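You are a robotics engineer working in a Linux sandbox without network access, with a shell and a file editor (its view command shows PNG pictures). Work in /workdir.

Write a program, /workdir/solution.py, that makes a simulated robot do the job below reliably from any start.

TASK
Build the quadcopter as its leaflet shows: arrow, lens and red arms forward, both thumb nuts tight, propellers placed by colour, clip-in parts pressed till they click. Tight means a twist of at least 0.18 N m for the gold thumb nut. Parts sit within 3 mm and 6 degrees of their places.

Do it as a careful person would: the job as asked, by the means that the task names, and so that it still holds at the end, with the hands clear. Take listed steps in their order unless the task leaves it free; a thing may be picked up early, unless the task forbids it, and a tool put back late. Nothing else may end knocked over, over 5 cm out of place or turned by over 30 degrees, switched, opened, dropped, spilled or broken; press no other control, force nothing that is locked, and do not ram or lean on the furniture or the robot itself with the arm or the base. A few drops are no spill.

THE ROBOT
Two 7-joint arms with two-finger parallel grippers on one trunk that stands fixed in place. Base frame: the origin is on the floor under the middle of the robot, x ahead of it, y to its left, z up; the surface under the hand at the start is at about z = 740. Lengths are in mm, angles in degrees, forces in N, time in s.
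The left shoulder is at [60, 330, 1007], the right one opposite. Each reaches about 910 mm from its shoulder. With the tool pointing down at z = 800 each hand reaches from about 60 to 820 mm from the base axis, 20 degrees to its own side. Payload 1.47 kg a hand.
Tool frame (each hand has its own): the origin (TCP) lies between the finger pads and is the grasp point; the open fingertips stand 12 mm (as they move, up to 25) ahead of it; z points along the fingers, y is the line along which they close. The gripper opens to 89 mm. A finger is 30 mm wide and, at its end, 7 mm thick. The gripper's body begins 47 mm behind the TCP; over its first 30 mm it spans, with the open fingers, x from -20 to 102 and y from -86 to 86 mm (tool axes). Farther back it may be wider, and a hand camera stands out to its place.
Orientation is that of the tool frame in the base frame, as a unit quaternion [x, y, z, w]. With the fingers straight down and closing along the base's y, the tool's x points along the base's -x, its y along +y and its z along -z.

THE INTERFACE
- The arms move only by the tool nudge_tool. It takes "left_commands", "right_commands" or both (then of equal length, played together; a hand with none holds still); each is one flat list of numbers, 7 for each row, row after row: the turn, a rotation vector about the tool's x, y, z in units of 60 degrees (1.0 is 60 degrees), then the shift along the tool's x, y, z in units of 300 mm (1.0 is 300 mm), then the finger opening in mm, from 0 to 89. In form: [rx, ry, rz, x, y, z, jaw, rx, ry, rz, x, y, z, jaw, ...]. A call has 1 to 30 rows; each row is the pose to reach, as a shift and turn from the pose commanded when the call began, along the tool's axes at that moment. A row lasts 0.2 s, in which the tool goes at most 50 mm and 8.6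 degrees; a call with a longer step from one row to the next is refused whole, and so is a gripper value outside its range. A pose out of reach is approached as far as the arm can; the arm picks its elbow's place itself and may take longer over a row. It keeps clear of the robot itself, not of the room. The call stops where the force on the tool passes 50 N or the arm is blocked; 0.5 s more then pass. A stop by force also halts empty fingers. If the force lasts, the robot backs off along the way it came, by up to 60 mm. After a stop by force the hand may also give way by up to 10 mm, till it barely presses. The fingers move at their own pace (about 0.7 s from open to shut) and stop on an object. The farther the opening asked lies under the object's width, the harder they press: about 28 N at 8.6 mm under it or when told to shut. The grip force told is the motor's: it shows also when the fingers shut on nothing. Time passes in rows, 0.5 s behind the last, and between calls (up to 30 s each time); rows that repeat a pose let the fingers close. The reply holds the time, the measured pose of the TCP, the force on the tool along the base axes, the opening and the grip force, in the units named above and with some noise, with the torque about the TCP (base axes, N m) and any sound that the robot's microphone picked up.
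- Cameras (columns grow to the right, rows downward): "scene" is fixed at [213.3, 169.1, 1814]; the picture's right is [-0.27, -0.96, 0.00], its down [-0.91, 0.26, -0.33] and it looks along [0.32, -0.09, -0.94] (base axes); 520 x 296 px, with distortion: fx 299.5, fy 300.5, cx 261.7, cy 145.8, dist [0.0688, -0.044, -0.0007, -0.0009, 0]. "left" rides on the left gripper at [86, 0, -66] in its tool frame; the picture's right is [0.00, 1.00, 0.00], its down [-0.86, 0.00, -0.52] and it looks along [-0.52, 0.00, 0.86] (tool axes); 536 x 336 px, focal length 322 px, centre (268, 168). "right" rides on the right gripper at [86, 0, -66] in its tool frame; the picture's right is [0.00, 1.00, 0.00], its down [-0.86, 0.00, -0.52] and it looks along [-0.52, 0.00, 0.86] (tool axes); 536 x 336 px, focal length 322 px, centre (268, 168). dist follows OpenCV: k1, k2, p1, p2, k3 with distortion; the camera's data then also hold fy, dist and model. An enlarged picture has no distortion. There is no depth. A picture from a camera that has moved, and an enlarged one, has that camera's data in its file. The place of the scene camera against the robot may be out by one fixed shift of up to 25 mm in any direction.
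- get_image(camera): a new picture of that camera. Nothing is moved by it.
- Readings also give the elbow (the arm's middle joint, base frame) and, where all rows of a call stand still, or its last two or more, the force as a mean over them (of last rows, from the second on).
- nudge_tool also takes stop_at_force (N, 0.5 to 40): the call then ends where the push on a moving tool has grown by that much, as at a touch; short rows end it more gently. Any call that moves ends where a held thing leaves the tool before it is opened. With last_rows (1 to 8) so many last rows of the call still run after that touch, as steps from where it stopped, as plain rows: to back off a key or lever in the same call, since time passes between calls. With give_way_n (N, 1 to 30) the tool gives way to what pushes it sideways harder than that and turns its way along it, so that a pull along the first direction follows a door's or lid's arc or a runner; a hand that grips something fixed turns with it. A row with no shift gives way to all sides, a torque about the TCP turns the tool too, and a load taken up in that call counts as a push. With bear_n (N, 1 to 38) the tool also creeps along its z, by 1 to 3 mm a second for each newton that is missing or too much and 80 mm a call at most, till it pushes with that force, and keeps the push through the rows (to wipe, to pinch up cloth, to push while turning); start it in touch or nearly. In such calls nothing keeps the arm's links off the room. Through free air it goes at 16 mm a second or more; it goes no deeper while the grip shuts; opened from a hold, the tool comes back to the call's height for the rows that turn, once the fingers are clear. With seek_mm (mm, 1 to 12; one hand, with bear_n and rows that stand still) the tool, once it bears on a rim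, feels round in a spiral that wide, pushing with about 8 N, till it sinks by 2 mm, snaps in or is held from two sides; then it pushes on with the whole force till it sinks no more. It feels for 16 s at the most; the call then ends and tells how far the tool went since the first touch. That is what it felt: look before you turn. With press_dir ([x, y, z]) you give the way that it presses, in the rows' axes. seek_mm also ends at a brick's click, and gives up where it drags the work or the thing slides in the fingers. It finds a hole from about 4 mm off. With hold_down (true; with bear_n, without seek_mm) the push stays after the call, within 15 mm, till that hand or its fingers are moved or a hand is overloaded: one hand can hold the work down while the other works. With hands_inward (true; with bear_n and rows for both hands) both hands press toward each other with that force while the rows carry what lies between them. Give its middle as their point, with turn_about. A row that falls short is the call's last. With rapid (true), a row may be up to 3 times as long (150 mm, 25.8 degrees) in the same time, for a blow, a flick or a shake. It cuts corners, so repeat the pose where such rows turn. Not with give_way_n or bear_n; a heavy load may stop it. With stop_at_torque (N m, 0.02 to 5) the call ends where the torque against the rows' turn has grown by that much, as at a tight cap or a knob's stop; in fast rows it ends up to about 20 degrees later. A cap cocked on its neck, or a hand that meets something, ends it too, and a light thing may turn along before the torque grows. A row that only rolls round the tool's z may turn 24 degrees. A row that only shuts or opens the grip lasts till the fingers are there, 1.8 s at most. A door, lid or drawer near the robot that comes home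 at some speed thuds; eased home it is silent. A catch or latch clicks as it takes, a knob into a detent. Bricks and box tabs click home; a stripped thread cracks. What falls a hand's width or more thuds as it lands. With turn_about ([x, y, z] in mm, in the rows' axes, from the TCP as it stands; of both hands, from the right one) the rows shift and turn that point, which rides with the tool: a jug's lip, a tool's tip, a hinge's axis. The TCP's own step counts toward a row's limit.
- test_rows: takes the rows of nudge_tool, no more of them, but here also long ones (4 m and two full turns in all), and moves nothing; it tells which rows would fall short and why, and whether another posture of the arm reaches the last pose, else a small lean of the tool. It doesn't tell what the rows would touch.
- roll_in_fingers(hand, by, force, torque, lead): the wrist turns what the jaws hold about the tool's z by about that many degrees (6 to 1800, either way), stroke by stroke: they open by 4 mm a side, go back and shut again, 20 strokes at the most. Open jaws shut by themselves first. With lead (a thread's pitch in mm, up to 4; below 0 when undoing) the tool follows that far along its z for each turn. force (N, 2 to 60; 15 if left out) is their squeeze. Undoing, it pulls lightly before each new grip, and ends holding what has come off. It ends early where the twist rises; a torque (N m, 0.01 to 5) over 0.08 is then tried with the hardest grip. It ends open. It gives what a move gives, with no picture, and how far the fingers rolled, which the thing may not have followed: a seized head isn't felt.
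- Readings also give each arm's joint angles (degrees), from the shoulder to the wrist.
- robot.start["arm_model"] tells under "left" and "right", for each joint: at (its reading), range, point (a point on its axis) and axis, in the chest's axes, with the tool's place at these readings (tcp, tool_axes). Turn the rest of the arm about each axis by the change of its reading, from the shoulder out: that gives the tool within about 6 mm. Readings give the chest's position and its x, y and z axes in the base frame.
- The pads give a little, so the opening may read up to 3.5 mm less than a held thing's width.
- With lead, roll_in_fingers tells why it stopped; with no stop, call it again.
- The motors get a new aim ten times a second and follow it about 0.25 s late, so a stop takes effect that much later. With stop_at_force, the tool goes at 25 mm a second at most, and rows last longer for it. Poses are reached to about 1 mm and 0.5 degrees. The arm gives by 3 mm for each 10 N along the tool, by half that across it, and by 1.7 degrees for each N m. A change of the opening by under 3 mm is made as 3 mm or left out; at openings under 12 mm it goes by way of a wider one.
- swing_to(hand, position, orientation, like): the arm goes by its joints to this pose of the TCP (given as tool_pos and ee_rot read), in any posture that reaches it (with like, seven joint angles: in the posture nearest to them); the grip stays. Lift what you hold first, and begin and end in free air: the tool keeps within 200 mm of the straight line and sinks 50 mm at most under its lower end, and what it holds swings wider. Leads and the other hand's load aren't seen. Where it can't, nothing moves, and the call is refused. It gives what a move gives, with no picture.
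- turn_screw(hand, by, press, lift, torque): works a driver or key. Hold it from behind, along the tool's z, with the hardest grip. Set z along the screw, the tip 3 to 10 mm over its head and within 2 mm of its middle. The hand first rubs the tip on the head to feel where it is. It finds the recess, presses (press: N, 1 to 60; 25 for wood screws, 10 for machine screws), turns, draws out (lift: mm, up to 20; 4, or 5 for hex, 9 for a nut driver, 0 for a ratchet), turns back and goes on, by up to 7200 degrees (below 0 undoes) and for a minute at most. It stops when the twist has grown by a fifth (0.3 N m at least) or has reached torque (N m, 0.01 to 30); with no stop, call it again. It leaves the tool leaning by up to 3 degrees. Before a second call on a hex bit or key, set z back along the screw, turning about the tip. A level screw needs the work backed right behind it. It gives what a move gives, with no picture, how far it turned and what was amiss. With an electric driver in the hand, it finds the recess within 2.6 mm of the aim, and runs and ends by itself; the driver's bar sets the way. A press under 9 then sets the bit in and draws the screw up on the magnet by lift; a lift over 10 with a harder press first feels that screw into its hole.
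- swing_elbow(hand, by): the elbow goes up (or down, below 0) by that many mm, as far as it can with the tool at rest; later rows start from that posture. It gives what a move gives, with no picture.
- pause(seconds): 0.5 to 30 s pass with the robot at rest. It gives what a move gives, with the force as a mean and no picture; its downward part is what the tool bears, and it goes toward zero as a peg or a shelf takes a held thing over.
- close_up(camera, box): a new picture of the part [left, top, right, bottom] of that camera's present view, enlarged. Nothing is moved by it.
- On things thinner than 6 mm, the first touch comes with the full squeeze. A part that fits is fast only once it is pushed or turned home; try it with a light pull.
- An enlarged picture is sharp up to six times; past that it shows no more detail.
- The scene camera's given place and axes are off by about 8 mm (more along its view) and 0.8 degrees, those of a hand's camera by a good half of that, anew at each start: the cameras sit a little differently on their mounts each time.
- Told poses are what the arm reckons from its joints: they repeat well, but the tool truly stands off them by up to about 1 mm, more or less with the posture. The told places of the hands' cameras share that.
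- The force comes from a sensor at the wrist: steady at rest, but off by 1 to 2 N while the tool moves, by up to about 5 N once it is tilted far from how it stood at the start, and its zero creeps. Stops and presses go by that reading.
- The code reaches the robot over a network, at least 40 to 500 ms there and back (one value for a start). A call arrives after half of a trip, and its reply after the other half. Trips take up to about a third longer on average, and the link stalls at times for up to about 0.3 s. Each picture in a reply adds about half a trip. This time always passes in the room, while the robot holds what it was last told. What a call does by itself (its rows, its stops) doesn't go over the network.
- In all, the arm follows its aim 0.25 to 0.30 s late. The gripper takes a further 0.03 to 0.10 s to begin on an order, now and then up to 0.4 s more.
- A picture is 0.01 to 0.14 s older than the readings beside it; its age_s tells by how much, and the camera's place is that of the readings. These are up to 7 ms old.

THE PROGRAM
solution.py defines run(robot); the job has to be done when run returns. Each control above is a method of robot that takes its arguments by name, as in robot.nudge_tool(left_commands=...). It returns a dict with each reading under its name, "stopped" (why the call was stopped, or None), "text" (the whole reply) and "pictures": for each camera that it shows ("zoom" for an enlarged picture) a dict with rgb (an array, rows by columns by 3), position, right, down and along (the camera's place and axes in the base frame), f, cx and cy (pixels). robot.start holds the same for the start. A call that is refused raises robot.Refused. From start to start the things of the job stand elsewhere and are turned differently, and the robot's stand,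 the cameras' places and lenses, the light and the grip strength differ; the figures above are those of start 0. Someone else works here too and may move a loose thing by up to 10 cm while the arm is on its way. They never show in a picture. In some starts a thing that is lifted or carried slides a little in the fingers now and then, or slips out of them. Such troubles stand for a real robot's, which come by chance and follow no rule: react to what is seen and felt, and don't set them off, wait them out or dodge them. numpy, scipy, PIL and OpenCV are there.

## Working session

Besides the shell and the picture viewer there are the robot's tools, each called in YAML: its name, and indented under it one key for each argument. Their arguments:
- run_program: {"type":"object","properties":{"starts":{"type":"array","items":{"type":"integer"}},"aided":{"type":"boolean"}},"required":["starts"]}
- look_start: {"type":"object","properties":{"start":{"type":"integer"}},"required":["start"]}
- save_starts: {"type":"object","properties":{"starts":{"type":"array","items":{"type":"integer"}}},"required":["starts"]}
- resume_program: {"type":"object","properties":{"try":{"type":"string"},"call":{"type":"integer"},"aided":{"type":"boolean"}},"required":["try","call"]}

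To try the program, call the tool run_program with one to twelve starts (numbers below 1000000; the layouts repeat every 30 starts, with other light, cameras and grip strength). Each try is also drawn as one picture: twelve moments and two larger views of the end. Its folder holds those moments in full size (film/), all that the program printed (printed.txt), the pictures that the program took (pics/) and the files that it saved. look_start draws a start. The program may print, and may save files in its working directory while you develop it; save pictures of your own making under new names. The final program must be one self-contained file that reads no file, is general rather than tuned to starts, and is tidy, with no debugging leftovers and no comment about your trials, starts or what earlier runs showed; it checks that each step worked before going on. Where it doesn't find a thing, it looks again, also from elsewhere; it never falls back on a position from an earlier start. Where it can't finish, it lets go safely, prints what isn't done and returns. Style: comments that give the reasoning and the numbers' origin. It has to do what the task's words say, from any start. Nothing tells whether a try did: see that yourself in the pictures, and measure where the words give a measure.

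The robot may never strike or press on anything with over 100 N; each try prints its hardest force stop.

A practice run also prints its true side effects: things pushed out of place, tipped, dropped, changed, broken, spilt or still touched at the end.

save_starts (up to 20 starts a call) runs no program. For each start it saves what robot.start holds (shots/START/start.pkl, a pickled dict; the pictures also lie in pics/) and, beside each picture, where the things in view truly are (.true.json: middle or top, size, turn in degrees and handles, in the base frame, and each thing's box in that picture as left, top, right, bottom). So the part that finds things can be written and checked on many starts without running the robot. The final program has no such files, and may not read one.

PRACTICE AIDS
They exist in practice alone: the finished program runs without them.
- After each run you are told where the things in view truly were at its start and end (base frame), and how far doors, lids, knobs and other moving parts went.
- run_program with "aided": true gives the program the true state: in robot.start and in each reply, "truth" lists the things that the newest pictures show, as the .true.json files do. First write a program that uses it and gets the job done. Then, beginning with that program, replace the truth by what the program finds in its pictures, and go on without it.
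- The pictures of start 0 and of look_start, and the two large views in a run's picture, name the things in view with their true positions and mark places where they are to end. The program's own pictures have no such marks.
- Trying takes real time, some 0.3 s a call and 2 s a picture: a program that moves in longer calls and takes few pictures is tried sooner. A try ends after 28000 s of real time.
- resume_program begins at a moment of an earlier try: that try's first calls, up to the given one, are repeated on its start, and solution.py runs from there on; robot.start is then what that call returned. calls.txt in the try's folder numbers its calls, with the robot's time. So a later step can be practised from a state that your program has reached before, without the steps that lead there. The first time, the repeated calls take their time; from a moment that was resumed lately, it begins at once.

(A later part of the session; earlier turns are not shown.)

run_program:
  starts: [90,92,97,101,102,106,115,93]

```text
start 90: the program ran to its end; ended at 661 s after 511 calls; force stops 0; side effects: none; picture: runs/018_start90/film.png
truly, at the start (base frame, mm): quadcopter hub plate middle [592.0, 53.0, 764.0], turned 106.0 degrees; red motor arm middle [417.0, 415.0, 771.0], turned 73.0 degrees; red motor arm middle [570.0, 424.0, 779.0], turned 90.0 degrees; white motor arm middle [511.0, 454.0, 779.0], turned 101.0 degrees; white motor arm middle [626.0, 424.0, 779.0], turned 90.0 degrees; top plate middle [759.0, 428.0, 761.0], turned 69.0 degrees; orange push-on propeller middle [508.0, -224.0, 756.0], turned 172.0 degrees; green push-on propeller middle [615.0, -264.0, 761.0], turned -8.0 degrees; orange push-on propeller middle [665.0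, -271.0, 761.0], turned -8.0 degrees; green push-on propeller middle [566.0, -257.0, 761.0], turned -8.0 degrees; flight controller middle [408.0, -247.0, 748.0], turned 96.0 degrees; gold thumb nut middle [722.0, -263.0, 759.0], turned 96.0 degrees; gold thumb nut middle [751.0, -425.0, 751.0], turned 124.0 degrees; clip-in battery middle [830.0, -233.0, 760.0], turned -92.0 degrees; nose camera middle [748.0, -17.0, 755.0], turned -136.0 degrees; gps mast middle [581.0, -90.0, 762.0], turned 146.0 degrees
truly, at the end (base frame, mm): quadcopter hub plate middle [379.0, 1.0, 764.0], turned 60.0 degrees; red motor arm middle [417.0, 415.0, 771.0], turned 73.0 degrees; red motor arm middle [570.0, 424.0, 779.0], turned 90.0 degrees; white motor arm middle [511.0, 454.0, 779.0], turned 101.0 degrees; white motor arm middle [626.0, 424.0, 779.0], turned 90.0 degrees; top plate middle [759.0, 428.0, 761.0], turned 69.0 degrees; orange push-on propeller middle [508.0, -224.0, 756.0], turned 172.0 degrees; green push-on propeller middle [615.0, -264.0, 761.0], turned -8.0 degrees; orange push-on propeller middle [665.0, -271.0, 761.0], turned -8.0 degrees; green push-on propeller middle [566.0, -257.0, 761.0], turned -8.0 degrees; flight controller middle [382.0, 0.0, 760.0], turned 60.0 degrees; gold thumb nut middle [722.0, -263.0, 759.0], turned 96.0 degrees; gold thumb nut middle [751.0, -425.0, 751.0], turned 124.0 degrees; clip-in battery middle [830.0, -233.0, 760.0], turned -92.0 degrees; nose camera middle [748.0, -17.0, 755.0], turned -136.0 degrees; gps mast middle [581.0, -90.0, 762.0], turned 146.0 degrees
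261 Trouble: the flight controller doesn't go home.
341 Trouble: the flight controller doesn't go home.
420 Trouble: the flight controller doesn't go home.
499 Trouble: the flight controller doesn't go home.
579 Trouble: the flight controller doesn't go home.
657 Trouble: the flight controller doesn't go home.
660 Not done: flight controller, front right arm, front left arm, rear left arm, rear right arm, top plate, front thumb nut, rear thumb nut, battery, GPS mast, nose camera, front right propeller, rear left propeller, front left propeller, rear right propeller.

start 92: the program ran to its end; ended at 1564 s after 977 calls; force stops 0; side effects: none; picture: runs/018_start92/film.png
truly, at the start (base frame, mm): quadcopter hub plate middle [475.0, -99.0, 764.0], turned 176.0 degrees; red motor arm middle [416.0, 162.0, 766.0], turned 99.0 degrees; red motor arm middle [654.0, 271.0, 779.0], turned 88.0 degrees; white motor arm middle [621.0, 314.0, 770.0], turned 93.0 degrees; white motor arm middle [710.0, 269.0, 779.0], turned 88.0 degrees; top plate middle [821.0, 298.0, 763.0], turned 105.0 degrees; orange push-on propeller middle [442.0, -326.0, 748.0], turned -42.0 degrees; green push-on propeller middle [601.0, -238.0, 748.0], turned -173.0 degrees; orange push-on propeller middle [667.0, -355.0, 761.0], turned -2.0 degrees; green push-on propeller middle [567.0, -351.0, 761.0], turned -2.0 degrees; flight controller middle [480.0, -426.0, 753.0], turned 82.0 degrees; gold thumb nut middle [716.0, -331.0, 759.0], turned 22.0 degrees; gold thumb nut middle [714.0, -440.0, 759.0], turned 163.0 degrees; clip-in battery middle [743.0, -247.0, 758.0], turned -51.0 degrees; nose camera middle [769.0, -56.0, 755.0], turned -177.0 degrees; gps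 mast middle [732.0, -535.0, 762.0], turned 41.0 degrees
truly, at the end (base frame, mm): quadcopter hub plate middle [374.0, -20.0, 764.0], turned 74.0 degrees; red motor arm middle [329.0, 65.0, 771.0], turned 119.0 degrees; red motor arm middle [290.0, -68.0, 771.0], turned -152.0 degrees; white motor arm middle [461.0, 27.0, 771.0], turned 31.0 degrees; white motor arm middle [426.0, -105.0, 771.0], turned -58.0 degrees; top plate middle [377.0, -21.0, 780.0], turned 74.0 degrees; orange push-on propeller middle [304.0, 111.0, 799.0], turned -60.0 degrees; green push-on propeller middle [506.0, 54.0, 799.0], turned -150.0 degrees; orange push-on propeller middle [453.0, -150.0, 799.0], turned 120.0 degrees; green push-on propeller middle [244.0, -92.0, 799.0], turned -152.0 degrees; gold thumb nut middle [430.0, -37.0, 787.0], turned 69.0 degrees; gold thumb nut middle [323.0, -5.0, 787.0], turned 104.0 degrees; clip-in battery middle [376.0, -21.0, 789.0], turned -106.0 degrees; nose camera middle [285.0, 6.0, 766.0], turned 73.0 degrees; gps mast middle [460.0, -46.0, 794.0], turned 30.0 degrees; ball bearing middle [577.0, 520.0, 761.0], turned 90.0 degrees
220 Trouble: the flight controller doesn't go home.
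296 Trouble: the flight controller doesn't go home.
553 Trouble: the thumb nut slipped out of the fingers.
1071 Trouble: the right arm was stopped on its way.
1074 Trouble: the battery slipped out of the fingers.
1254 Trouble: the nose camera has shifted in the fingers.
1498 Trouble: the green propeller slipped out of the fingers.
1564 The quadcopter is built.

start 97: the program ran to its end; ended at 2033 s after 1019 calls; force stops 0; side effects: none; picture: runs/018_start97/film.png
truly, at the start (base frame, mm): quadcopter hub plate middle [537.0, -11.0, 764.0], turned 88.0 degrees; red motor arm middle [458.0, 187.0, 766.0], turned -105.0 degrees; red motor arm middle [682.0, 338.0, 779.0], turned 93.0 degrees; white motor arm middle [626.0, 335.0, 779.0], turned 93.0 degrees; white motor arm middle [738.0, 341.0, 779.0], turned 93.0 degrees; top plate middle [904.0, 347.0, 757.0], turned -73.0 degrees; orange push-on propeller middle [460.0, -167.0, 749.0], turned 87.0 degrees; green push-on propeller middle [607.0, -275.0, 761.0], turned 0.0 degrees; orange push-on propeller middle [657.0, -275.0, 761.0], turned 0.0 degrees; green push-on propeller middle [578.0, -139.0, 747.0], turned 83.0 degrees; flight controller middle [894.0, -315.0, 748.0], turned 97.0 degrees; gold thumb nut middle [712.0, -277.0, 759.0], turned 90.0 degrees; gold thumb nut middle [712.0, -335.0, 759.0], turned 90.0 degrees; clip-in battery middle [717.0, -189.0, 761.0], turned 63.0 degrees; nose camera middle [745.0, 52.0, 755.0], turned -108.0 degrees; gps mast middle [787.0, -436.0, 762.0], turned -1.0 degrees
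truly, at the end (base frame, mm): quadcopter hub plate middle [377.0, 41.0, 764.0], turned 61.0 degrees; red motor arm middle [353.0, 134.0, 771.0], turned 105.0 degrees; red motor arm middle [284.0, 14.0, 771.0], turned -165.0 degrees; white motor arm middle [404.0, -55.0, 771.0], turned -76.0 degrees; white motor arm middle [473.0, 66.0, 771.0], turned 16.0 degrees; top plate middle [378.0, 39.0, 780.0], turned -119.0 degrees; orange push-on propeller middle [460.0, -167.0, 749.0], turned 87.0 degrees; green push-on propeller middle [607.0, -275.0, 761.0], turned 0.0 degrees; orange push-on propeller middle [657.0, -275.0, 761.0], turned 0.0 degrees; green push-on propeller middle [578.0, -139.0, 747.0], turned 83.0 degrees; gold thumb nut middle [330.0, 67.0, 787.0], turned 153.0 degrees; gold thumb nut middle [428.0, 12.0, 787.0], turned 40.0 degrees; clip-in battery middle [378.0, 39.0, 789.0], turned 60.0 degrees; nose camera middle [745.0, 52.0, 755.0], turned -108.0 degrees; gps mast middle [455.0, -3.0, 795.0], turned 44.0 degrees; blue speed controller middle [497.0, -650.0, 748.0], turned -6.0 degrees
48 Trouble: the hub plate didn't show clearly enough.
96 Trouble: the hub plate didn't show clearly enough.
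380 Trouble: the flight controller doesn't go home.
414 Trouble: the flight controller doesn't stand in its place.
1526 Trouble: the GPS mast doesn't go home.
1626 Trouble: the GPS mast doesn't go home.
1727 Trouble: the GPS mast doesn't go home.
1828 Trouble: the GPS mast doesn't go home.
1930 Trouble: the GPS mast doesn't go home.
2029 Trouble: the GPS mast doesn't go home.
2032 Not done: GPS mast, nose camera, front right propeller, rear left propeller, front left propeller, rear right propeller.

start 101: the program ran to its end; ended at 1594 s after 856 calls; force stops 0; side effects: none; picture: runs/018_start101/film.png
truly, at the start (base frame, mm): quadcopter hub plate middle [417.0, -9.0, 764.0], turned -30.0 degrees; red motor arm middle [413.0, 219.0, 771.0], turned 61.0 degrees; red motor arm middle [662.0, 51.0, 766.0], turned 172.0 degrees; white motor arm middle [516.0, 243.0, 779.0], turned 94.0 degrees; white motor arm middle [628.0, 250.0, 779.0], turned 94.0 degrees; top plate middle [754.0, 287.0, 762.0], turned 22.0 degrees; orange push-on propeller middle [464.0, -342.0, 749.0], turned -177.0 degrees; green push-on propeller middle [607.0, -375.0, 761.0], turned 0.0 degrees; orange push-on propeller middle [655.0, -412.0, 757.0], turned 5.0 degrees; green push-on propeller middle [557.0, -375.0, 761.0], turned 0.0 degrees; flight controller middle [707.0, -278.0, 754.0], turned -78.0 degrees; gold thumb nut middle [758.0, -415.0, 759.0], turned -131.0 degrees; gold thumb nut middle [712.0, -435.0, 759.0], turned 90.0 degrees; clip-in battery middle [608.0, -118.0, 753.0], turned 6.0 degrees; nose camera middle [761.0, -523.0, 755.0], turned 108.0 degrees; gps mast middle [697.0, -161.0, 762.0], turned -80.0 degrees
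truly, at the end (base frame, mm): quadcopter hub plate middle [360.0, 0.0, 764.0], turned -88.0 degrees; red motor arm middle [429.0, -67.0, 771.0], turned -43.0 degrees; red motor arm middle [424.0, 71.0, 771.0], turned 46.0 degrees; white motor arm middle [286.0, 66.0, 771.0], turned 137.0 degrees; white motor arm middle [290.0, -71.0, 771.0], turned -133.0 degrees; top plate middle [357.0, 0.0, 780.0], turned -88.0 degrees; orange push-on propeller middle [464.0, -342.0, 749.0], turned -177.0 degrees; green push-on propeller middle [607.0, -375.0, 761.0], turned 0.0 degrees; orange push-on propeller middle [655.0, -412.0, 757.0], turned 5.0 degrees; green push-on propeller middle [557.0, -375.0, 761.0], turned 0.0 degrees; flight controller middle [357.0, 0.0, 759.0], turned -88.0 degrees; gold thumb nut middle [301.0, -2.0, 787.0], turned -56.0 degrees; gold thumb nut middle [413.0, 1.0, 787.0], turned 58.0 degrees; clip-in battery middle [357.0, 0.0, 789.0], turned -88.0 degrees; nose camera middle [452.0, 2.0, 767.0], turned -88.0 degrees; gps mast middle [270.0, -3.0, 794.0], turned -59.0 degrees
truly, parts that move: spares box inner wall turns from 90 (shut) to 0 (open) degrees: -0 at the start, -0 to -0 on the way, -0 at the end
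1131 Trouble: the nose camera doesn't go home.
1223 Trouble: the nose camera doesn't go home.
1315 Trouble: the nose camera doesn't go home.
1408 Trouble: the nose camera doesn't go home.
1500 Trouble: the nose camera doesn't go home.
1591 Trouble: the nose camera doesn't go home.
1594 Not done: nose camera, front right propeller, rear left propeller, front left propeller, rear right propeller.

start 102: the program ran to its end; ended at 1486 s after 743 calls; force stops 0; side effects: none; picture: runs/018_start102/film.png
truly, at the start (base frame, mm): quadcopter hub plate middle [512.0, 114.0, 764.0], turned -83.0 degrees; red motor arm middle [581.0, 388.0, 779.0], turned 144.0 degrees; red motor arm middle [679.0, 402.0, 779.0], turned 98.0 degrees; white motor arm middle [512.0, 265.0, 766.0], turned -15.0 degrees; white motor arm middle [735.0, 409.0, 779.0], turned 98.0 degrees; top plate middle [892.0, 425.0, 758.0], turned 77.0 degrees; orange push-on propeller middle [401.0, -200.0, 748.0], turned 31.0 degrees; green push-on propeller middle [561.0, -258.0, 761.0], turned -10.0 degrees; orange push-on propeller middle [610.0, -266.0, 761.0], turned -10.0 degrees; green push-on propeller middle [512.0, -249.0, 761.0], turned -10.0 degrees; flight controller middle [700.0, 103.0, 748.0], turned -107.0 degrees; gold thumb nut middle [701.0, -205.0, 759.0], turned 141.0 degrees; gold thumb nut middle [666.0, -339.0, 759.0], turned -89.0 degrees; clip-in battery middle [836.0, -234.0, 753.0], turned -33.0 degrees; nose camera middle [659.0, -279.0, 763.0], turned -28.0 degrees; gps mast middle [933.0, -295.0, 762.0], turned -84.0 degrees
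truly, at the end (base frame, mm): quadcopter hub plate middle [357.0, 4.0, 764.0], turned -94.0 degrees; red motor arm middle [416.0, -71.0, 771.0], turned -52.0 degrees; red motor arm middle [427.0, 70.0, 771.0], turned 43.0 degrees; white motor arm middle [282.0, -61.0, 771.0], turned -136.0 degrees; white motor arm middle [289.0, 77.0, 771.0], turned 133.0 degrees; top plate middle [354.0, 5.0, 780.0], turned 86.0 degrees; orange push-on propeller middle [401.0, -200.0, 748.0], turned 31.0 degrees; green push-on propeller middle [561.0, -258.0, 761.0], turned -10.0 degrees; orange push-on propeller middle [610.0, -266.0, 761.0], turned -10.0 degrees; green push-on propeller middle [512.0, -249.0, 761.0], turned -10.0 degrees; flight controller middle [354.0, 5.0, 759.0], turned -94.0 degrees; gold thumb nut middle [298.0, 9.0, 787.0], turned 87.0 degrees; gold thumb nut middle [410.0, 0.0, 787.0], turned 163.0 degrees; clip-in battery middle [352.0, 6.0, 799.0], turned -95.0 degrees; nose camera middle [659.0, -279.0, 763.0], turned -28.0 degrees; gps mast middle [933.0, -295.0, 762.0], turned -84.0 degrees
196 Trouble: the red arm slipped out of the fingers.
243 Trouble: the left arm was stopped on its way.
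246 Trouble: the red arm slipped out of the fingers.
862 Trouble: the quadcopter isn't where it was.
1185 Trouble: the battery doesn't stand in its place.
1245 Trouble: no battery is in sight.
1304 Trouble: no battery is in sight.
1365 Trouble: no battery is in sight.
1423 Trouble: no battery is in sight.
1482 Trouble: no battery is in sight.
1485 Not done: battery, GPS mast, nose camera, front right propeller, rear left propeller, front left propeller, rear right propeller.

start 106: the program ran to its end; ended at 625 s after 431 calls; force stops 0; side effects: none; picture: runs/018_start106/film.png
truly, at the start (base frame, mm): quadcopter hub plate middle [576.0, -2.0, 764.0], turned -7.0 degrees; red motor arm middle [347.0, 196.0, 775.0], turned -164.0 degrees; red motor arm middle [547.0, 249.0, 779.0], turned 84.0 degrees; white motor arm middle [491.0, 255.0, 779.0], turned 84.0 degrees; white motor arm middle [603.0, 243.0, 779.0], turned 84.0 degrees; top plate middle [745.0, 288.0, 759.0], turned -166.0 degrees; orange push-on propeller middle [426.0, -278.0, 747.0], turned 25.0 degrees; green push-on propeller middle [607.0, -325.0, 761.0], turned 0.0 degrees; orange push-on propeller middle [657.0, -198.0, 747.0], turned 76.0 degrees; green push-on propeller middle [557.0, -325.0, 761.0], turned 0.0 degrees; flight controller middle [785.0, -322.0, 756.0], turned 5.0 degrees; gold thumb nut middle [727.0, -277.0, 759.0], turned 174.0 degrees; gold thumb nut middle [712.0, -385.0, 759.0], turned 90.0 degrees; clip-in battery middle [928.0, -336.0, 753.0], turned -16.0 degrees; nose camera middle [854.0, -323.0, 755.0], turned -147.0 degrees; gps mast middle [728.0, -463.0, 754.0], turned -113.0 degrees
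truly, at the end (base frame, mm): quadcopter hub plate middle [362.0, 0.0, 764.0], turned -90.0 degrees; red motor arm middle [347.0, 196.0, 775.0], turned -164.0 degrees; white motor arm middle [603.0, 243.0, 779.0], turned 84.0 degrees; top plate middle [745.0, 288.0, 759.0], turned -166.0 degrees; orange push-on propeller middle [426.0, -278.0, 747.0], turned 25.0 degrees; green push-on propeller middle [607.0, -325.0, 761.0], turned 0.0 degrees; orange push-on propeller middle [657.0, -198.0, 747.0], turned 76.0 degrees; green push-on propeller middle [557.0, -325.0, 761.0], turned 0.0 degrees; flight controller middle [360.0, -4.0, 762.0], turned -91.0 degrees; gold thumb nut middle [727.0, -277.0, 759.0], turned 174.0 degrees; clip-in battery middle [928.0, -336.0, 753.0], turned -16.0 degrees; nose camera middle [854.0, -323.0, 755.0], turned -147.0 degrees
220 Trouble: the flight controller doesn't go home.
307 Trouble: the flight controller doesn't go home.
395 Trouble: the flight controller doesn't go home.
483 Trouble: the flight controller doesn't go home.
569 Trouble: the flight controller doesn't go home.
622 Trouble: the flight controller doesn't go home.
625 Not done: flight controller, front right arm, front left arm, rear left arm, rear right arm, top plate, front thumb nut, rear thumb nut, battery, GPS mast, nose camera, front right propeller, rear left propeller, front left propeller, rear right propeller.

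start 115: the program ran to its end; ended at 1638 s after 933 calls; force stops 0; side effects: none; picture: runs/018_start115/film.png
truly, at the start (base frame, mm): quadcopter hub plate middle [489.0, -97.0, 764.0], turned -91.0 degrees; red motor arm middle [490.0, 274.0, 771.0], turned -20.0 degrees; red motor arm middle [651.0, 248.0, 779.0], turned 85.0 degrees; white motor arm middle [595.0, 253.0, 779.0], turned 85.0 degrees; white motor arm middle [707.0, 243.0, 779.0], turned 85.0 degrees; top plate middle [863.0, 300.0, 756.0], turned 63.0 degrees; orange push-on propeller middle [450.0, -438.0, 749.0], turned -87.0 degrees; green push-on propeller middle [623.0, -385.0, 755.0], turned -177.0 degrees; orange push-on propeller middle [657.0, -375.0, 761.0], turned 0.0 degrees; green push-on propeller middle [557.0, -375.0, 761.0], turned 0.0 degrees; flight controller middle [706.0, -129.0, 748.0], turned 34.0 degrees; gold thumb nut middle [702.0, -411.0, 759.0], turned -5.0 degrees; gold thumb nut middle [657.0, -539.0, 751.0], turned 141.0 degrees; clip-in battery middle [675.0, -30.0, 753.0], turned 152.0 degrees; nose camera middle [877.0, -336.0, 755.0], turned -150.0 degrees; gps mast middle [878.0, -513.0, 762.0], turned 34.0 degrees
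truly, at the end (base frame, mm): quadcopter hub plate middle [383.0, -1.0, 764.0], turned -121.0 degrees; red motor arm middle [406.0, -94.0, 771.0], turned -74.0 degrees; red motor arm middle [476.0, 25.0, 771.0], turned 15.0 degrees; white motor arm middle [355.0, 96.0, 771.0], turned 105.0 degrees; white motor arm middle [286.0, -24.0, 771.0], turned -165.0 degrees; top plate middle [381.0, 1.0, 780.0], turned 59.0 degrees; orange push-on propeller middle [450.0, -438.0, 749.0], turned -87.0 degrees; green push-on propeller middle [623.0, -385.0, 755.0], turned -177.0 degrees; orange push-on propeller middle [657.0, -375.0, 761.0], turned 0.0 degrees; green push-on propeller middle [557.0, -375.0, 761.0], turned 0.0 degrees; gold thumb nut middle [332.0, 29.0, 787.0], turned 104.0 degrees; gold thumb nut middle [429.0, -28.0, 787.0], turned 61.0 degrees; clip-in battery middle [381.0, 1.0, 790.0], turned 59.0 degrees; nose camera middle [463.0, -48.0, 767.0], turned -120.0 degrees; gps mast middle [306.0, 45.0, 794.0], turned 61.0 degrees; ball bearing middle [527.0, 520.0, 761.0], turned 90.0 degrees
1194 Trouble: the nose camera doesn't go home.
1281 Trouble: the nose camera doesn't go home.
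1368 Trouble: the nose camera doesn't go home.
1458 Trouble: the nose camera doesn't go home.
1546 Trouble: the nose camera doesn't go home.
1634 Trouble: the nose camera doesn't go home.
1638 Not done: nose camera, front right propeller, rear left propeller, front left propeller, rear right propeller.

start 93: the program ran to its end; ended at 1967 s after 1136 calls; force stops 0; side effects: none; picture: runs/018_start93/film.png
truly, at the start (base frame, mm): quadcopter hub plate middle [622.0, 68.0, 764.0], turned -20.0 degrees; red motor arm middle [686.0, 400.0, 779.0], turned 95.0 degrees; white motor arm middle [600.0, 224.0, 766.0], turned 2.0 degrees; white motor arm middle [741.0, 405.0, 779.0], turned 95.0 degrees; top plate middle [849.0, 452.0, 763.0], turned 20.0 degrees; orange push-on propeller middle [427.0, -184.0, 747.0], turned 44.0 degrees; green push-on propeller middle [607.0, -225.0, 761.0], turned 0.0 degrees; orange push-on propeller middle [657.0, -225.0, 761.0], turned 0.0 degrees; green push-on propeller middle [557.0, -225.0, 761.0], turned 0.0 degrees; flight controller middle [760.0, -397.0, 748.0], turned -77.0 degrees; gold thumb nut middle [721.0, -222.0, 759.0], turned 147.0 degrees; gold thumb nut middle [712.0, -285.0, 759.0], turned 90.0 degrees; clip-in battery middle [489.0, -281.0, 761.0], turned -100.0 degrees; nose camera middle [739.0, -106.0, 754.0], turned -34.0 degrees; gps mast middle [894.0, -214.0, 762.0], turned 70.0 degrees; arm board middle [708.0, 402.0, 749.0], turned -85.0 degrees
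truly, at the end (base frame, mm): quadcopter hub plate middle [360.0, -2.0, 764.0], turned -91.0 degrees; red motor arm middle [427.0, -70.0, 771.0], turned -43.0 degrees; red motor arm middle [427.0, 68.0, 771.0], turned 46.0 degrees; white motor arm middle [288.0, -70.0, 771.0], turned -135.0 degrees; white motor arm middle [290.0, 69.0, 771.0], turned 134.0 degrees; top plate middle [358.0, -2.0, 780.0], turned -91.0 degrees; orange push-on propeller middle [465.0, -105.0, 799.0], turned 136.0 degrees; green push-on propeller middle [463.0, 106.0, 799.0], turned 46.0 degrees; orange push-on propeller middle [254.0, 106.0, 799.0], turned -46.0 degrees; green push-on propeller middle [251.0, -107.0, 799.0], turned 45.0 degrees; gold thumb nut middle [413.0, -3.0, 787.0], turned 86.0 degrees; gold thumb nut middle [301.0, -1.0, 787.0], turned 123.0 degrees; clip-in battery middle [358.0, -2.0, 789.0], turned -90.0 degrees; nose camera middle [452.0, -3.0, 766.0], turned -90.0 degrees; gps mast middle [270.0, 0.0, 794.0], turned 77.0 degrees; ball bearing middle [527.0, 670.0, 761.0], turned 90.0 degrees
truly, parts that move: spares box right front ear turns from 90 (shut) to 0 (open) degrees: -0 at the start, -0 to -0 on the way, -0 at the end
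755 Trouble: the red arm no longer lies as it did.
1554 Trouble: the nose camera didn't go onto its seat.
1967 The quadcopter is built.
```

```bash
cd /workdir; for s in 90 92 106 97; do echo "== $s"; awk '/mount\(flight/{p=1} /mount\(front right arm/{exit} p' runs/018_start$s/log.txt | grep -E "take|insert|PUSH|heard|press_on|fit (flight|quad)|TROUBLE" | grep -v "\[[0-9]*, [0-9]*, [0-9]*\]" | head -22 | sed 's/  */ /g' | cut -c1-330; done
```

```text
== 90
 142 fit flight controller [32, 33] 1.00/381 d[ 0.2 -1.2 -0.5] r[-0.3 -1.3 -0.6]
 142 take(Pick(right w32 mid[ 0. 0. 11.] lean1 inpart0 roll-7 spare8 cost0.9), [2]) #80
 145 fit flight controller [34] 0.99/187 d[-0.2 -0.3 -0. ] r[-0.6 0.5 0.1]
 152 fit flight controller [35] 0.88/110 d[-0.3 -0.5 0.4] r[-0.8 0.6 -0.5]
 152 insert(right, flight controller) #88
 157 fit flight controller [36] 0.58/72 d[ 0. -0. 0.1] r[ 0. -0. 0.1]
 157 fit quad [36] 0.74/489 d[-0.6 -0.5 -0.4] r[ 0. 0. -0.]
 202 PUSH 10.6:0 2.2:1 2.3:1 2.3:1 2.3:0 2.1:1 2.1:1 2.1:0 2.1:1 2.1:1 2.2:1 2.2:1 2.2:1 2.2:1 2.2:1 2.4:0 2.4:1 2.4:0 2.4:1 2.4:1 2.4:1 2.3:0 2.3:1 2.2:1 2.2:1 2.2:1 2.2:1 2.2:1 2.2:0 2.2:1 1.7:0 1.7:0 1.6:0 1.6:0 1.5:1 1.0:0 -1.8:0 -2.1:4 -2.1:6 -2.2:8 [-2.7 -1.4 8. ]
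 208 fit quad [37] 0.72/761 d[ 0.2 -0.4 0.1] r[-0.1 0. -0. ]
 208 fit flight controller [37] 0.61/94 d[0.2 0.5 0.2] r[ 0.2 0.1 -0.1]
 208 press_on(flight controller@[380.3 -0.6 751.5] y60 t0, 35) #137
 212 fit quad [38] 0.68/749 d[ 0.6 0.5 -0.2] r[ 0.1 0. -0.1]
 258 PUSH 9.8:0 1.7:1 1.7:0 1.7:0 1.7:1 1.7:0 1.7:0 1.6:0 1.6:1 1.6:0 1.6:0 1.6:1 1.6:0 1.6:1 1.6:0 1.6:0 1.6:0 1.6:0 1.6:0 1.6:0 1.6:0 1.6:1 1.6:1 1.6:0 1.6:0 1.6:0 1.6:0 1.6:0 1.6:0 1.6:0 1.6:0 1.6:1 1.6:0 1.6:0 1.6:1 1.6:0 1.6:0 1.6:0 1.6:0 1.6:1 [0. 0. 0.6]
 261 TROUBLE the flight controller doesn't go home in mount 
 283 fit quad [42, 39] 0.42/582 d[-0.7 0.3 0.9] r[-0. -0. 0.1]
 283 fit quad [45] 0.00/0 d[0. 0. 0.] r[0. 0. 0.]
 289 fit quad [46, 47] 0.67/1531 d[ 0.3 -0.4 -0.4] r[-0. -0.1 -0. ]
 289 fit flight controller [46, 47] 0.50/133 d[-0.3 0.2 1.3] r[ 0.1 0.1 -0. ]
 289 press_on(flight controller@[380. -0.3 750.9] y60 t0, 35) #202
 292 fit quad [48] 0.68/743 d[ 0.2 0.2 -0.4] r[ 0.1 0. -0.1]
 339 PUSH 10.0:0 1.6:0 1.6:0 1.6:0 1.6:0 1.6:0 1.6:-0 1.6:0 1.6:0 1.6:0 1.6:0 1.6:0 1.6:0 1.6:0 1.6:0 1.6:0 1.6:-0 1.6:0 1.6:0 1.6:0 1.6:0 1.6:0 1.6:0 1.6:0 1.6:0 1.6:-0 1.6:0 1.6:0 1.6:-0 1.6:-0 1.6:0 1.6:0 1.6:0 1.6:0 1.6:0 1.6:0 1.6:-0 1.6:-0 1.6:-0 1.6:-0 [ 0.4 -0.1 -0.1]
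 341 TROUBLE the flight controller doesn't go home in mount 
== 92
 105 fit flight controller [20, 21] 0.89/324 d[ 0.5 -2.1 5.7] r[-1.4 0.1 0.2]
 105 take(Pick(right w32 mid[ 0. 0. 11.] lean19 inpart0 roll7 spare8 cost1.3), [2]) #56
 109 fit flight controller [22] 0.87/163 d[-0.4 -0.1 -0.4] r[-1.1 0.1 -0. ]
 116 fit flight controller [23] 0.79/100 d[-0.2 -0.5 -0.2] r[-1.8 1.1 -0.4]
 116 insert(right, flight controller) #64
 121 fit flight controller [24] 0.78/99 d[ 0. -0.1 0.2] r[-0.1 0. 0.2]
 121 fit quad [24] 0.67/428 d[ 0.1 -0.9 0.4] r[ 0.3 -0. -0.1]
 164 PUSH 10.0:0 1.6:1 1.6:0 1.6:1 1.6:1 1.6:1 1.6:1 1.6:1 1.6:1 1.6:1 1.6:1 1.6:1 1.6:1 1.6:1 1.6:0 1.6:1 1.6:1 1.6:1 1.6:1 1.6:0 1.7:0 1.7:0 1.7:0 1.7:1 1.7:0 1.7:0 1.6:0 1.6:1 1.6:1 1.6:1 1.6:0 1.6:1 1.6:1 1.6:1 1.6:1 1.6:0 1.6:1 1.6:1 1.6:1 1.6:0 [ 0.3 -0.5 0.2]
 169 fit quad [25] 0.62/643 d[3. 0.4 0.6] r[ 0. -0.1 0.3]
 169 fit flight controller [25] 0.75/116 d[0.4 0.5 0.8] r[-1. 0. -0.1]
 169 press_on(flight controller@[379.6 -17.3 752.2] y75 t0, 35) #113
 172 fit quad [26] 0.64/688 d[ 0.1 0.2 -0.2] r[ 0.1 -0. 0.1]
 218 PUSH 10.7:0 1.2:0 1.2:1 1.2:0 1.2:0 1.2:0 1.2:0 1.2:0 1.2:0 1.2:0 1.2:0 1.2:0 1.2:0 1.2:0 1.2:0 1.2:0 1.2:0 1.2:0 1.2:0 1.2:0 1.2:0 1.2:0 1.2:0 1.2:0 1.2:0 1.2:0 1.2:0 1.2:0 1.2:0 1.2:0 1.2:0 1.2:0 1.2:0 1.2:0 1.2:0 1.2:0 1.2:-0 1.2:0 1.2:0 1.2:0 [ 0.1 -0.3 0.1]
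 220 TROUBLE the flight controller doesn't go home in mount 
 239 fit quad [30, 31] 0.63/1040 d[0. 0.4 0.9] r[ 0.3 -0. 0.2]
 239 fit quad [33] 0.00/0 d[0. 0. 0.] r[0. 0. 0.]
 245 fit quad [34, 35] 0.71/1606 d[-0.1 -0.1 -0.2] r[ 0.1 -0. -0.3]
 245 fit flight controller [34, 35] 0.50/131 d[ 0.1 -0.2 1.5] r[ 0.1 0.1 -0. ]
 245 press_on(flight controller@[379.2 -17.1 751.4] y75 t0, 35) #178
 249 fit quad [36] 0.62/665 d[ 0.1 -0.2 -0.2] r[ 0.1 -0.1 0.1]
 294 PUSH 10.1:0 1.3:0 1.3:0 1.3:0 1.3:0 1.3:0 1.3:0 1.3:0 1.3:0 1.3:0 1.3:0 1.3:0 1.3:0 1.3:0 1.3:0 1.3:1 1.3:0 1.3:-0 1.3:0 1.3:0 1.3:0 1.3:0 1.3:0 1.3:0 1.3:0 1.3:0 1.3:0 1.3:-0 1.3:-0 1.3:0 1.3:0 1.3:0 1.3:0 1.3:0 1.3:0 1.3:0 1.3:0 1.3:0 1.3:0 1.1:0 [0.3 0. 0.1]
 296 TROUBLE the flight controller doesn't go home in mount 
== 106
 120 fit flight controller [20, 21] 0.87/330 d[-0.4 0.3 0.1] r[ 0.7 1.4 -0.2]
 120 take(Pick(right w32 mid[ 0. 0. 11.] lean7 inpart8 roll4 spare8 cost2.7), [2]) #57
 126 fit flight controller [22] 0.99/189 d[ 0.4 0. -0.1] r[-0.5 -1.2 0.1]
 134 fit flight controller [23] 0.99/139 d[ 0.3 -0.2 0.1] r[-0.4 -1. -0.2]
 134 insert(right, flight controller) #66
 140 fit flight controller [24] 0.68/96 d[ 0.1 0. -0.1] r[-0.1 -0.5 0. ]
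 140 fit quad [24] 0.80/740 d[-0.1 -0.2 -0.5] r[-0.1 -0.1 -0.1]
 155 PUSH 11.3:0 -1.0:0 -1.0:3 -1.2:7 -1.2:9 -1.2:13 -1.4:14 -1.7:16 -3.1:17 -3.8:18 -4.9:18 [-1.7 -1. 17.9]
 161 fit quad [25] 0.76/942 d[-0.1 0.4 -0.3] r[-0.1 -0.1 0.1]
 161 fit flight controller [25] 0.55/88 d[ 0.8 0.2 -0.3] r[0.1 0.3 0. ]
 161 press_on(flight controller@[360. 0.1 751.1] y-90 t0, 35) #85
 166 fit quad [26] 0.71/763 d[-0.2 0.2 -0. ] r[ 0.1 -0. 0. ]
 218 PUSH 10.6:0 4.9:0 4.9:0 5.0:0 5.0:0 5.0:0 5.0:0 5.0:0 5.0:0 4.9:0 4.9:0 4.9:0 4.9:0 4.9:0 4.9:0 4.9:0 4.9:0 4.9:0 4.9:-0 4.9:0 4.9:0 4.9:0 4.9:0 4.9:-0 4.9:0 4.9:0 4.9:0 4.9:-0 4.9:-0 4.9:0 4.9:-0 4.9:1 4.9:0 4.9:0 4.9:0 4.9:0 4.9:0 4.9:-0 4.9:-0 4.9:-0 [-0.1 0.2 -0.1]
 220 TROUBLE the flight controller doesn't go home in mount 
 242 fit quad [30, 27] 0.58/1045 d[-0.1 -0.6 -0. ] r[ 0.2 -0. -0.2]
 242 fit quad [33] 0.00/0 d[0. 0. 0.] r[0. 0. 0.]
 249 fit quad [34, 35] 0.71/1597 d[ 0.2 0.5 -0.1] r[ 0. -0. 0.1]
 249 fit flight controller [34, 35] 0.49/138 d[1.4 0.7 3.1] r[ 0.6 0.4 -0.3]
 249 press_on(flight controller@[360.1 0.3 751.2] y-90 t0, 35) #150
 253 fit quad [36] 0.69/744 d[0.1 0.2 0.1] r[ 0.1 -0. 0.1]
 304 PUSH 11.4:0 5.0:1 5.0:0 5.0:0 5.0:0 5.0:0 5.0:1 5.0:1 5.0:0 5.0:0 5.0:0 5.0:0 5.0:1 5.0:1 5.0:0 5.0:0 5.0:0 5.0:0 5.0:0 5.0:0 5.0:0 5.0:0 5.0:0 4.9:1 5.0:0 5.0:0 5.0:0 5.0:0 5.0:0 4.9:1 4.9:0 4.9:0 5.0:0 5.0:0 4.9:1 5.0:1 5.0:0 5.0:0 5.0:0 5.0:0 [0. 0.1 0.3]
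 307 TROUBLE the flight controller doesn't go home in mount 
== 97
 222 fit flight controller [42, 43] 0.92/332 d[0.5 1. 2. ] r[ 1.7 -0.7 0.3]
 222 take(Pick(right w32 mid[ 0. 0. 11.] lean29 inpart30 roll8 spare8 cost2.3), [2]) #104
 228 fit flight controller [44] 0.95/180 d[-0.3 -0. -0.2] r[-0.3 0.2 -0.1]
 237 fit flight controller [45] 0.97/132 d[-0.1 0.2 -0.2] r[-0.7 0.1 -0.3]
 258 fit flight controller [46, 47] 0.99/376 d[ 0.4 -0.5 -0.1] r[-0.7 -1. -0.1]
 258 take(Pick(right w32 mid[ 0. 0. 11.] lean1 inpart0 roll-42 spare8 cost1.0), [2]) #122
 262 fit flight controller [48] 0.99/187 d[ 0. -0.1 -0.4] r[-0.8 0.7 -0.1]
 271 fit flight controller [49] 0.98/129 d[-0.1 0.3 0.5] r[-0.2 0.3 -0.2]
 271 insert(right, flight controller) #130
 277 fit flight controller [50] 0.53/70 d[0. 0. 0.1] r[0.2 0. 0. ]
 277 fit quad [50] 0.80/452 d[-0.1 -0.1 0.1] r[ 0.1 -0. 0. ]
 304 PUSH 11.1:0 1.0:1 1.0:3 1.0:7 0.9:8 0.9:12 0.7:14 0.7:17 0.7:19 0.6:22 0.5:24 0.4:27 0.3:28 -0.2:30 -1.3:30 -3.3:30 -3.8:30 -3.9:32 -4.2:35 [-3.4 -3.3 35.1]
 311 fit quad [51] 0.71/723 d[-0.5 0.1 0. ] r[ 0. -0.1 0.1]
 311 fit flight controller [51] 0.49/76 d[-0.2 -0.8 -0.3] r[-0. 0.2 -0. ]
 311 press_on(flight controller@[380.5 40.5 751.5] y60 t0, 35) #157
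 317 fit quad [52] 0.60/637 d[ 0.2 0.5 -0. ] r[-0.1 0. 0. ]
 377 PUSH 10.9:0 3.6:0 3.6:0 3.6:1 3.6:0 3.6:0 3.6:0 3.6:0 3.6:0 3.6:0 3.6:0 3.6:0 3.6:0 3.5:0 3.6:0 3.6:0 3.6:0 3.6:-0 3.6:0 3.6:0 3.5:0 3.5:0 3.5:0 3.5:0 3.6:0 3.6:0 3.6:0 3.6:0 3.6:0 3.6:0 3.6:0 3.5:0 3.6:0 3.5:0 3.5:1 3.6:0 3.6:-0 3.6:0 3.6:0 3.6:0 [0. 0. 0.4]
 380 TROUBLE the flight controller doesn't go home in mount 
 406 fit quad [56, 53] 0.59/1029 d[-0.4 -0.4 -0. ] r[ 0.1 -0. -0. ]
 406 fit quad [59] 0.00/0 d[0. 0. 0.] r[0. 0. 0.]
 414 fit quad [60, 61] 0.69/1493 d[ 0.4 -0.1 0.3] r[-0. -0.1 -0.1]
 414 fit flight controller [60, 61] 0.40/105 d[-0.7 0.2 -0.7] r[ 1.7 -0.3 -0.5]
```

```bash
cd /workdir && python3 tools/vf.py 018_106 24:flight 24:quad 25:flight 34:flight -c 2 -s 1.5; cp view/m.png view/m1.png; python3 tools/vf.py 018_97 50:flight 50:quad 51:flight 60:flight -c 2 -s 1.5
```

```text
(no output)
```

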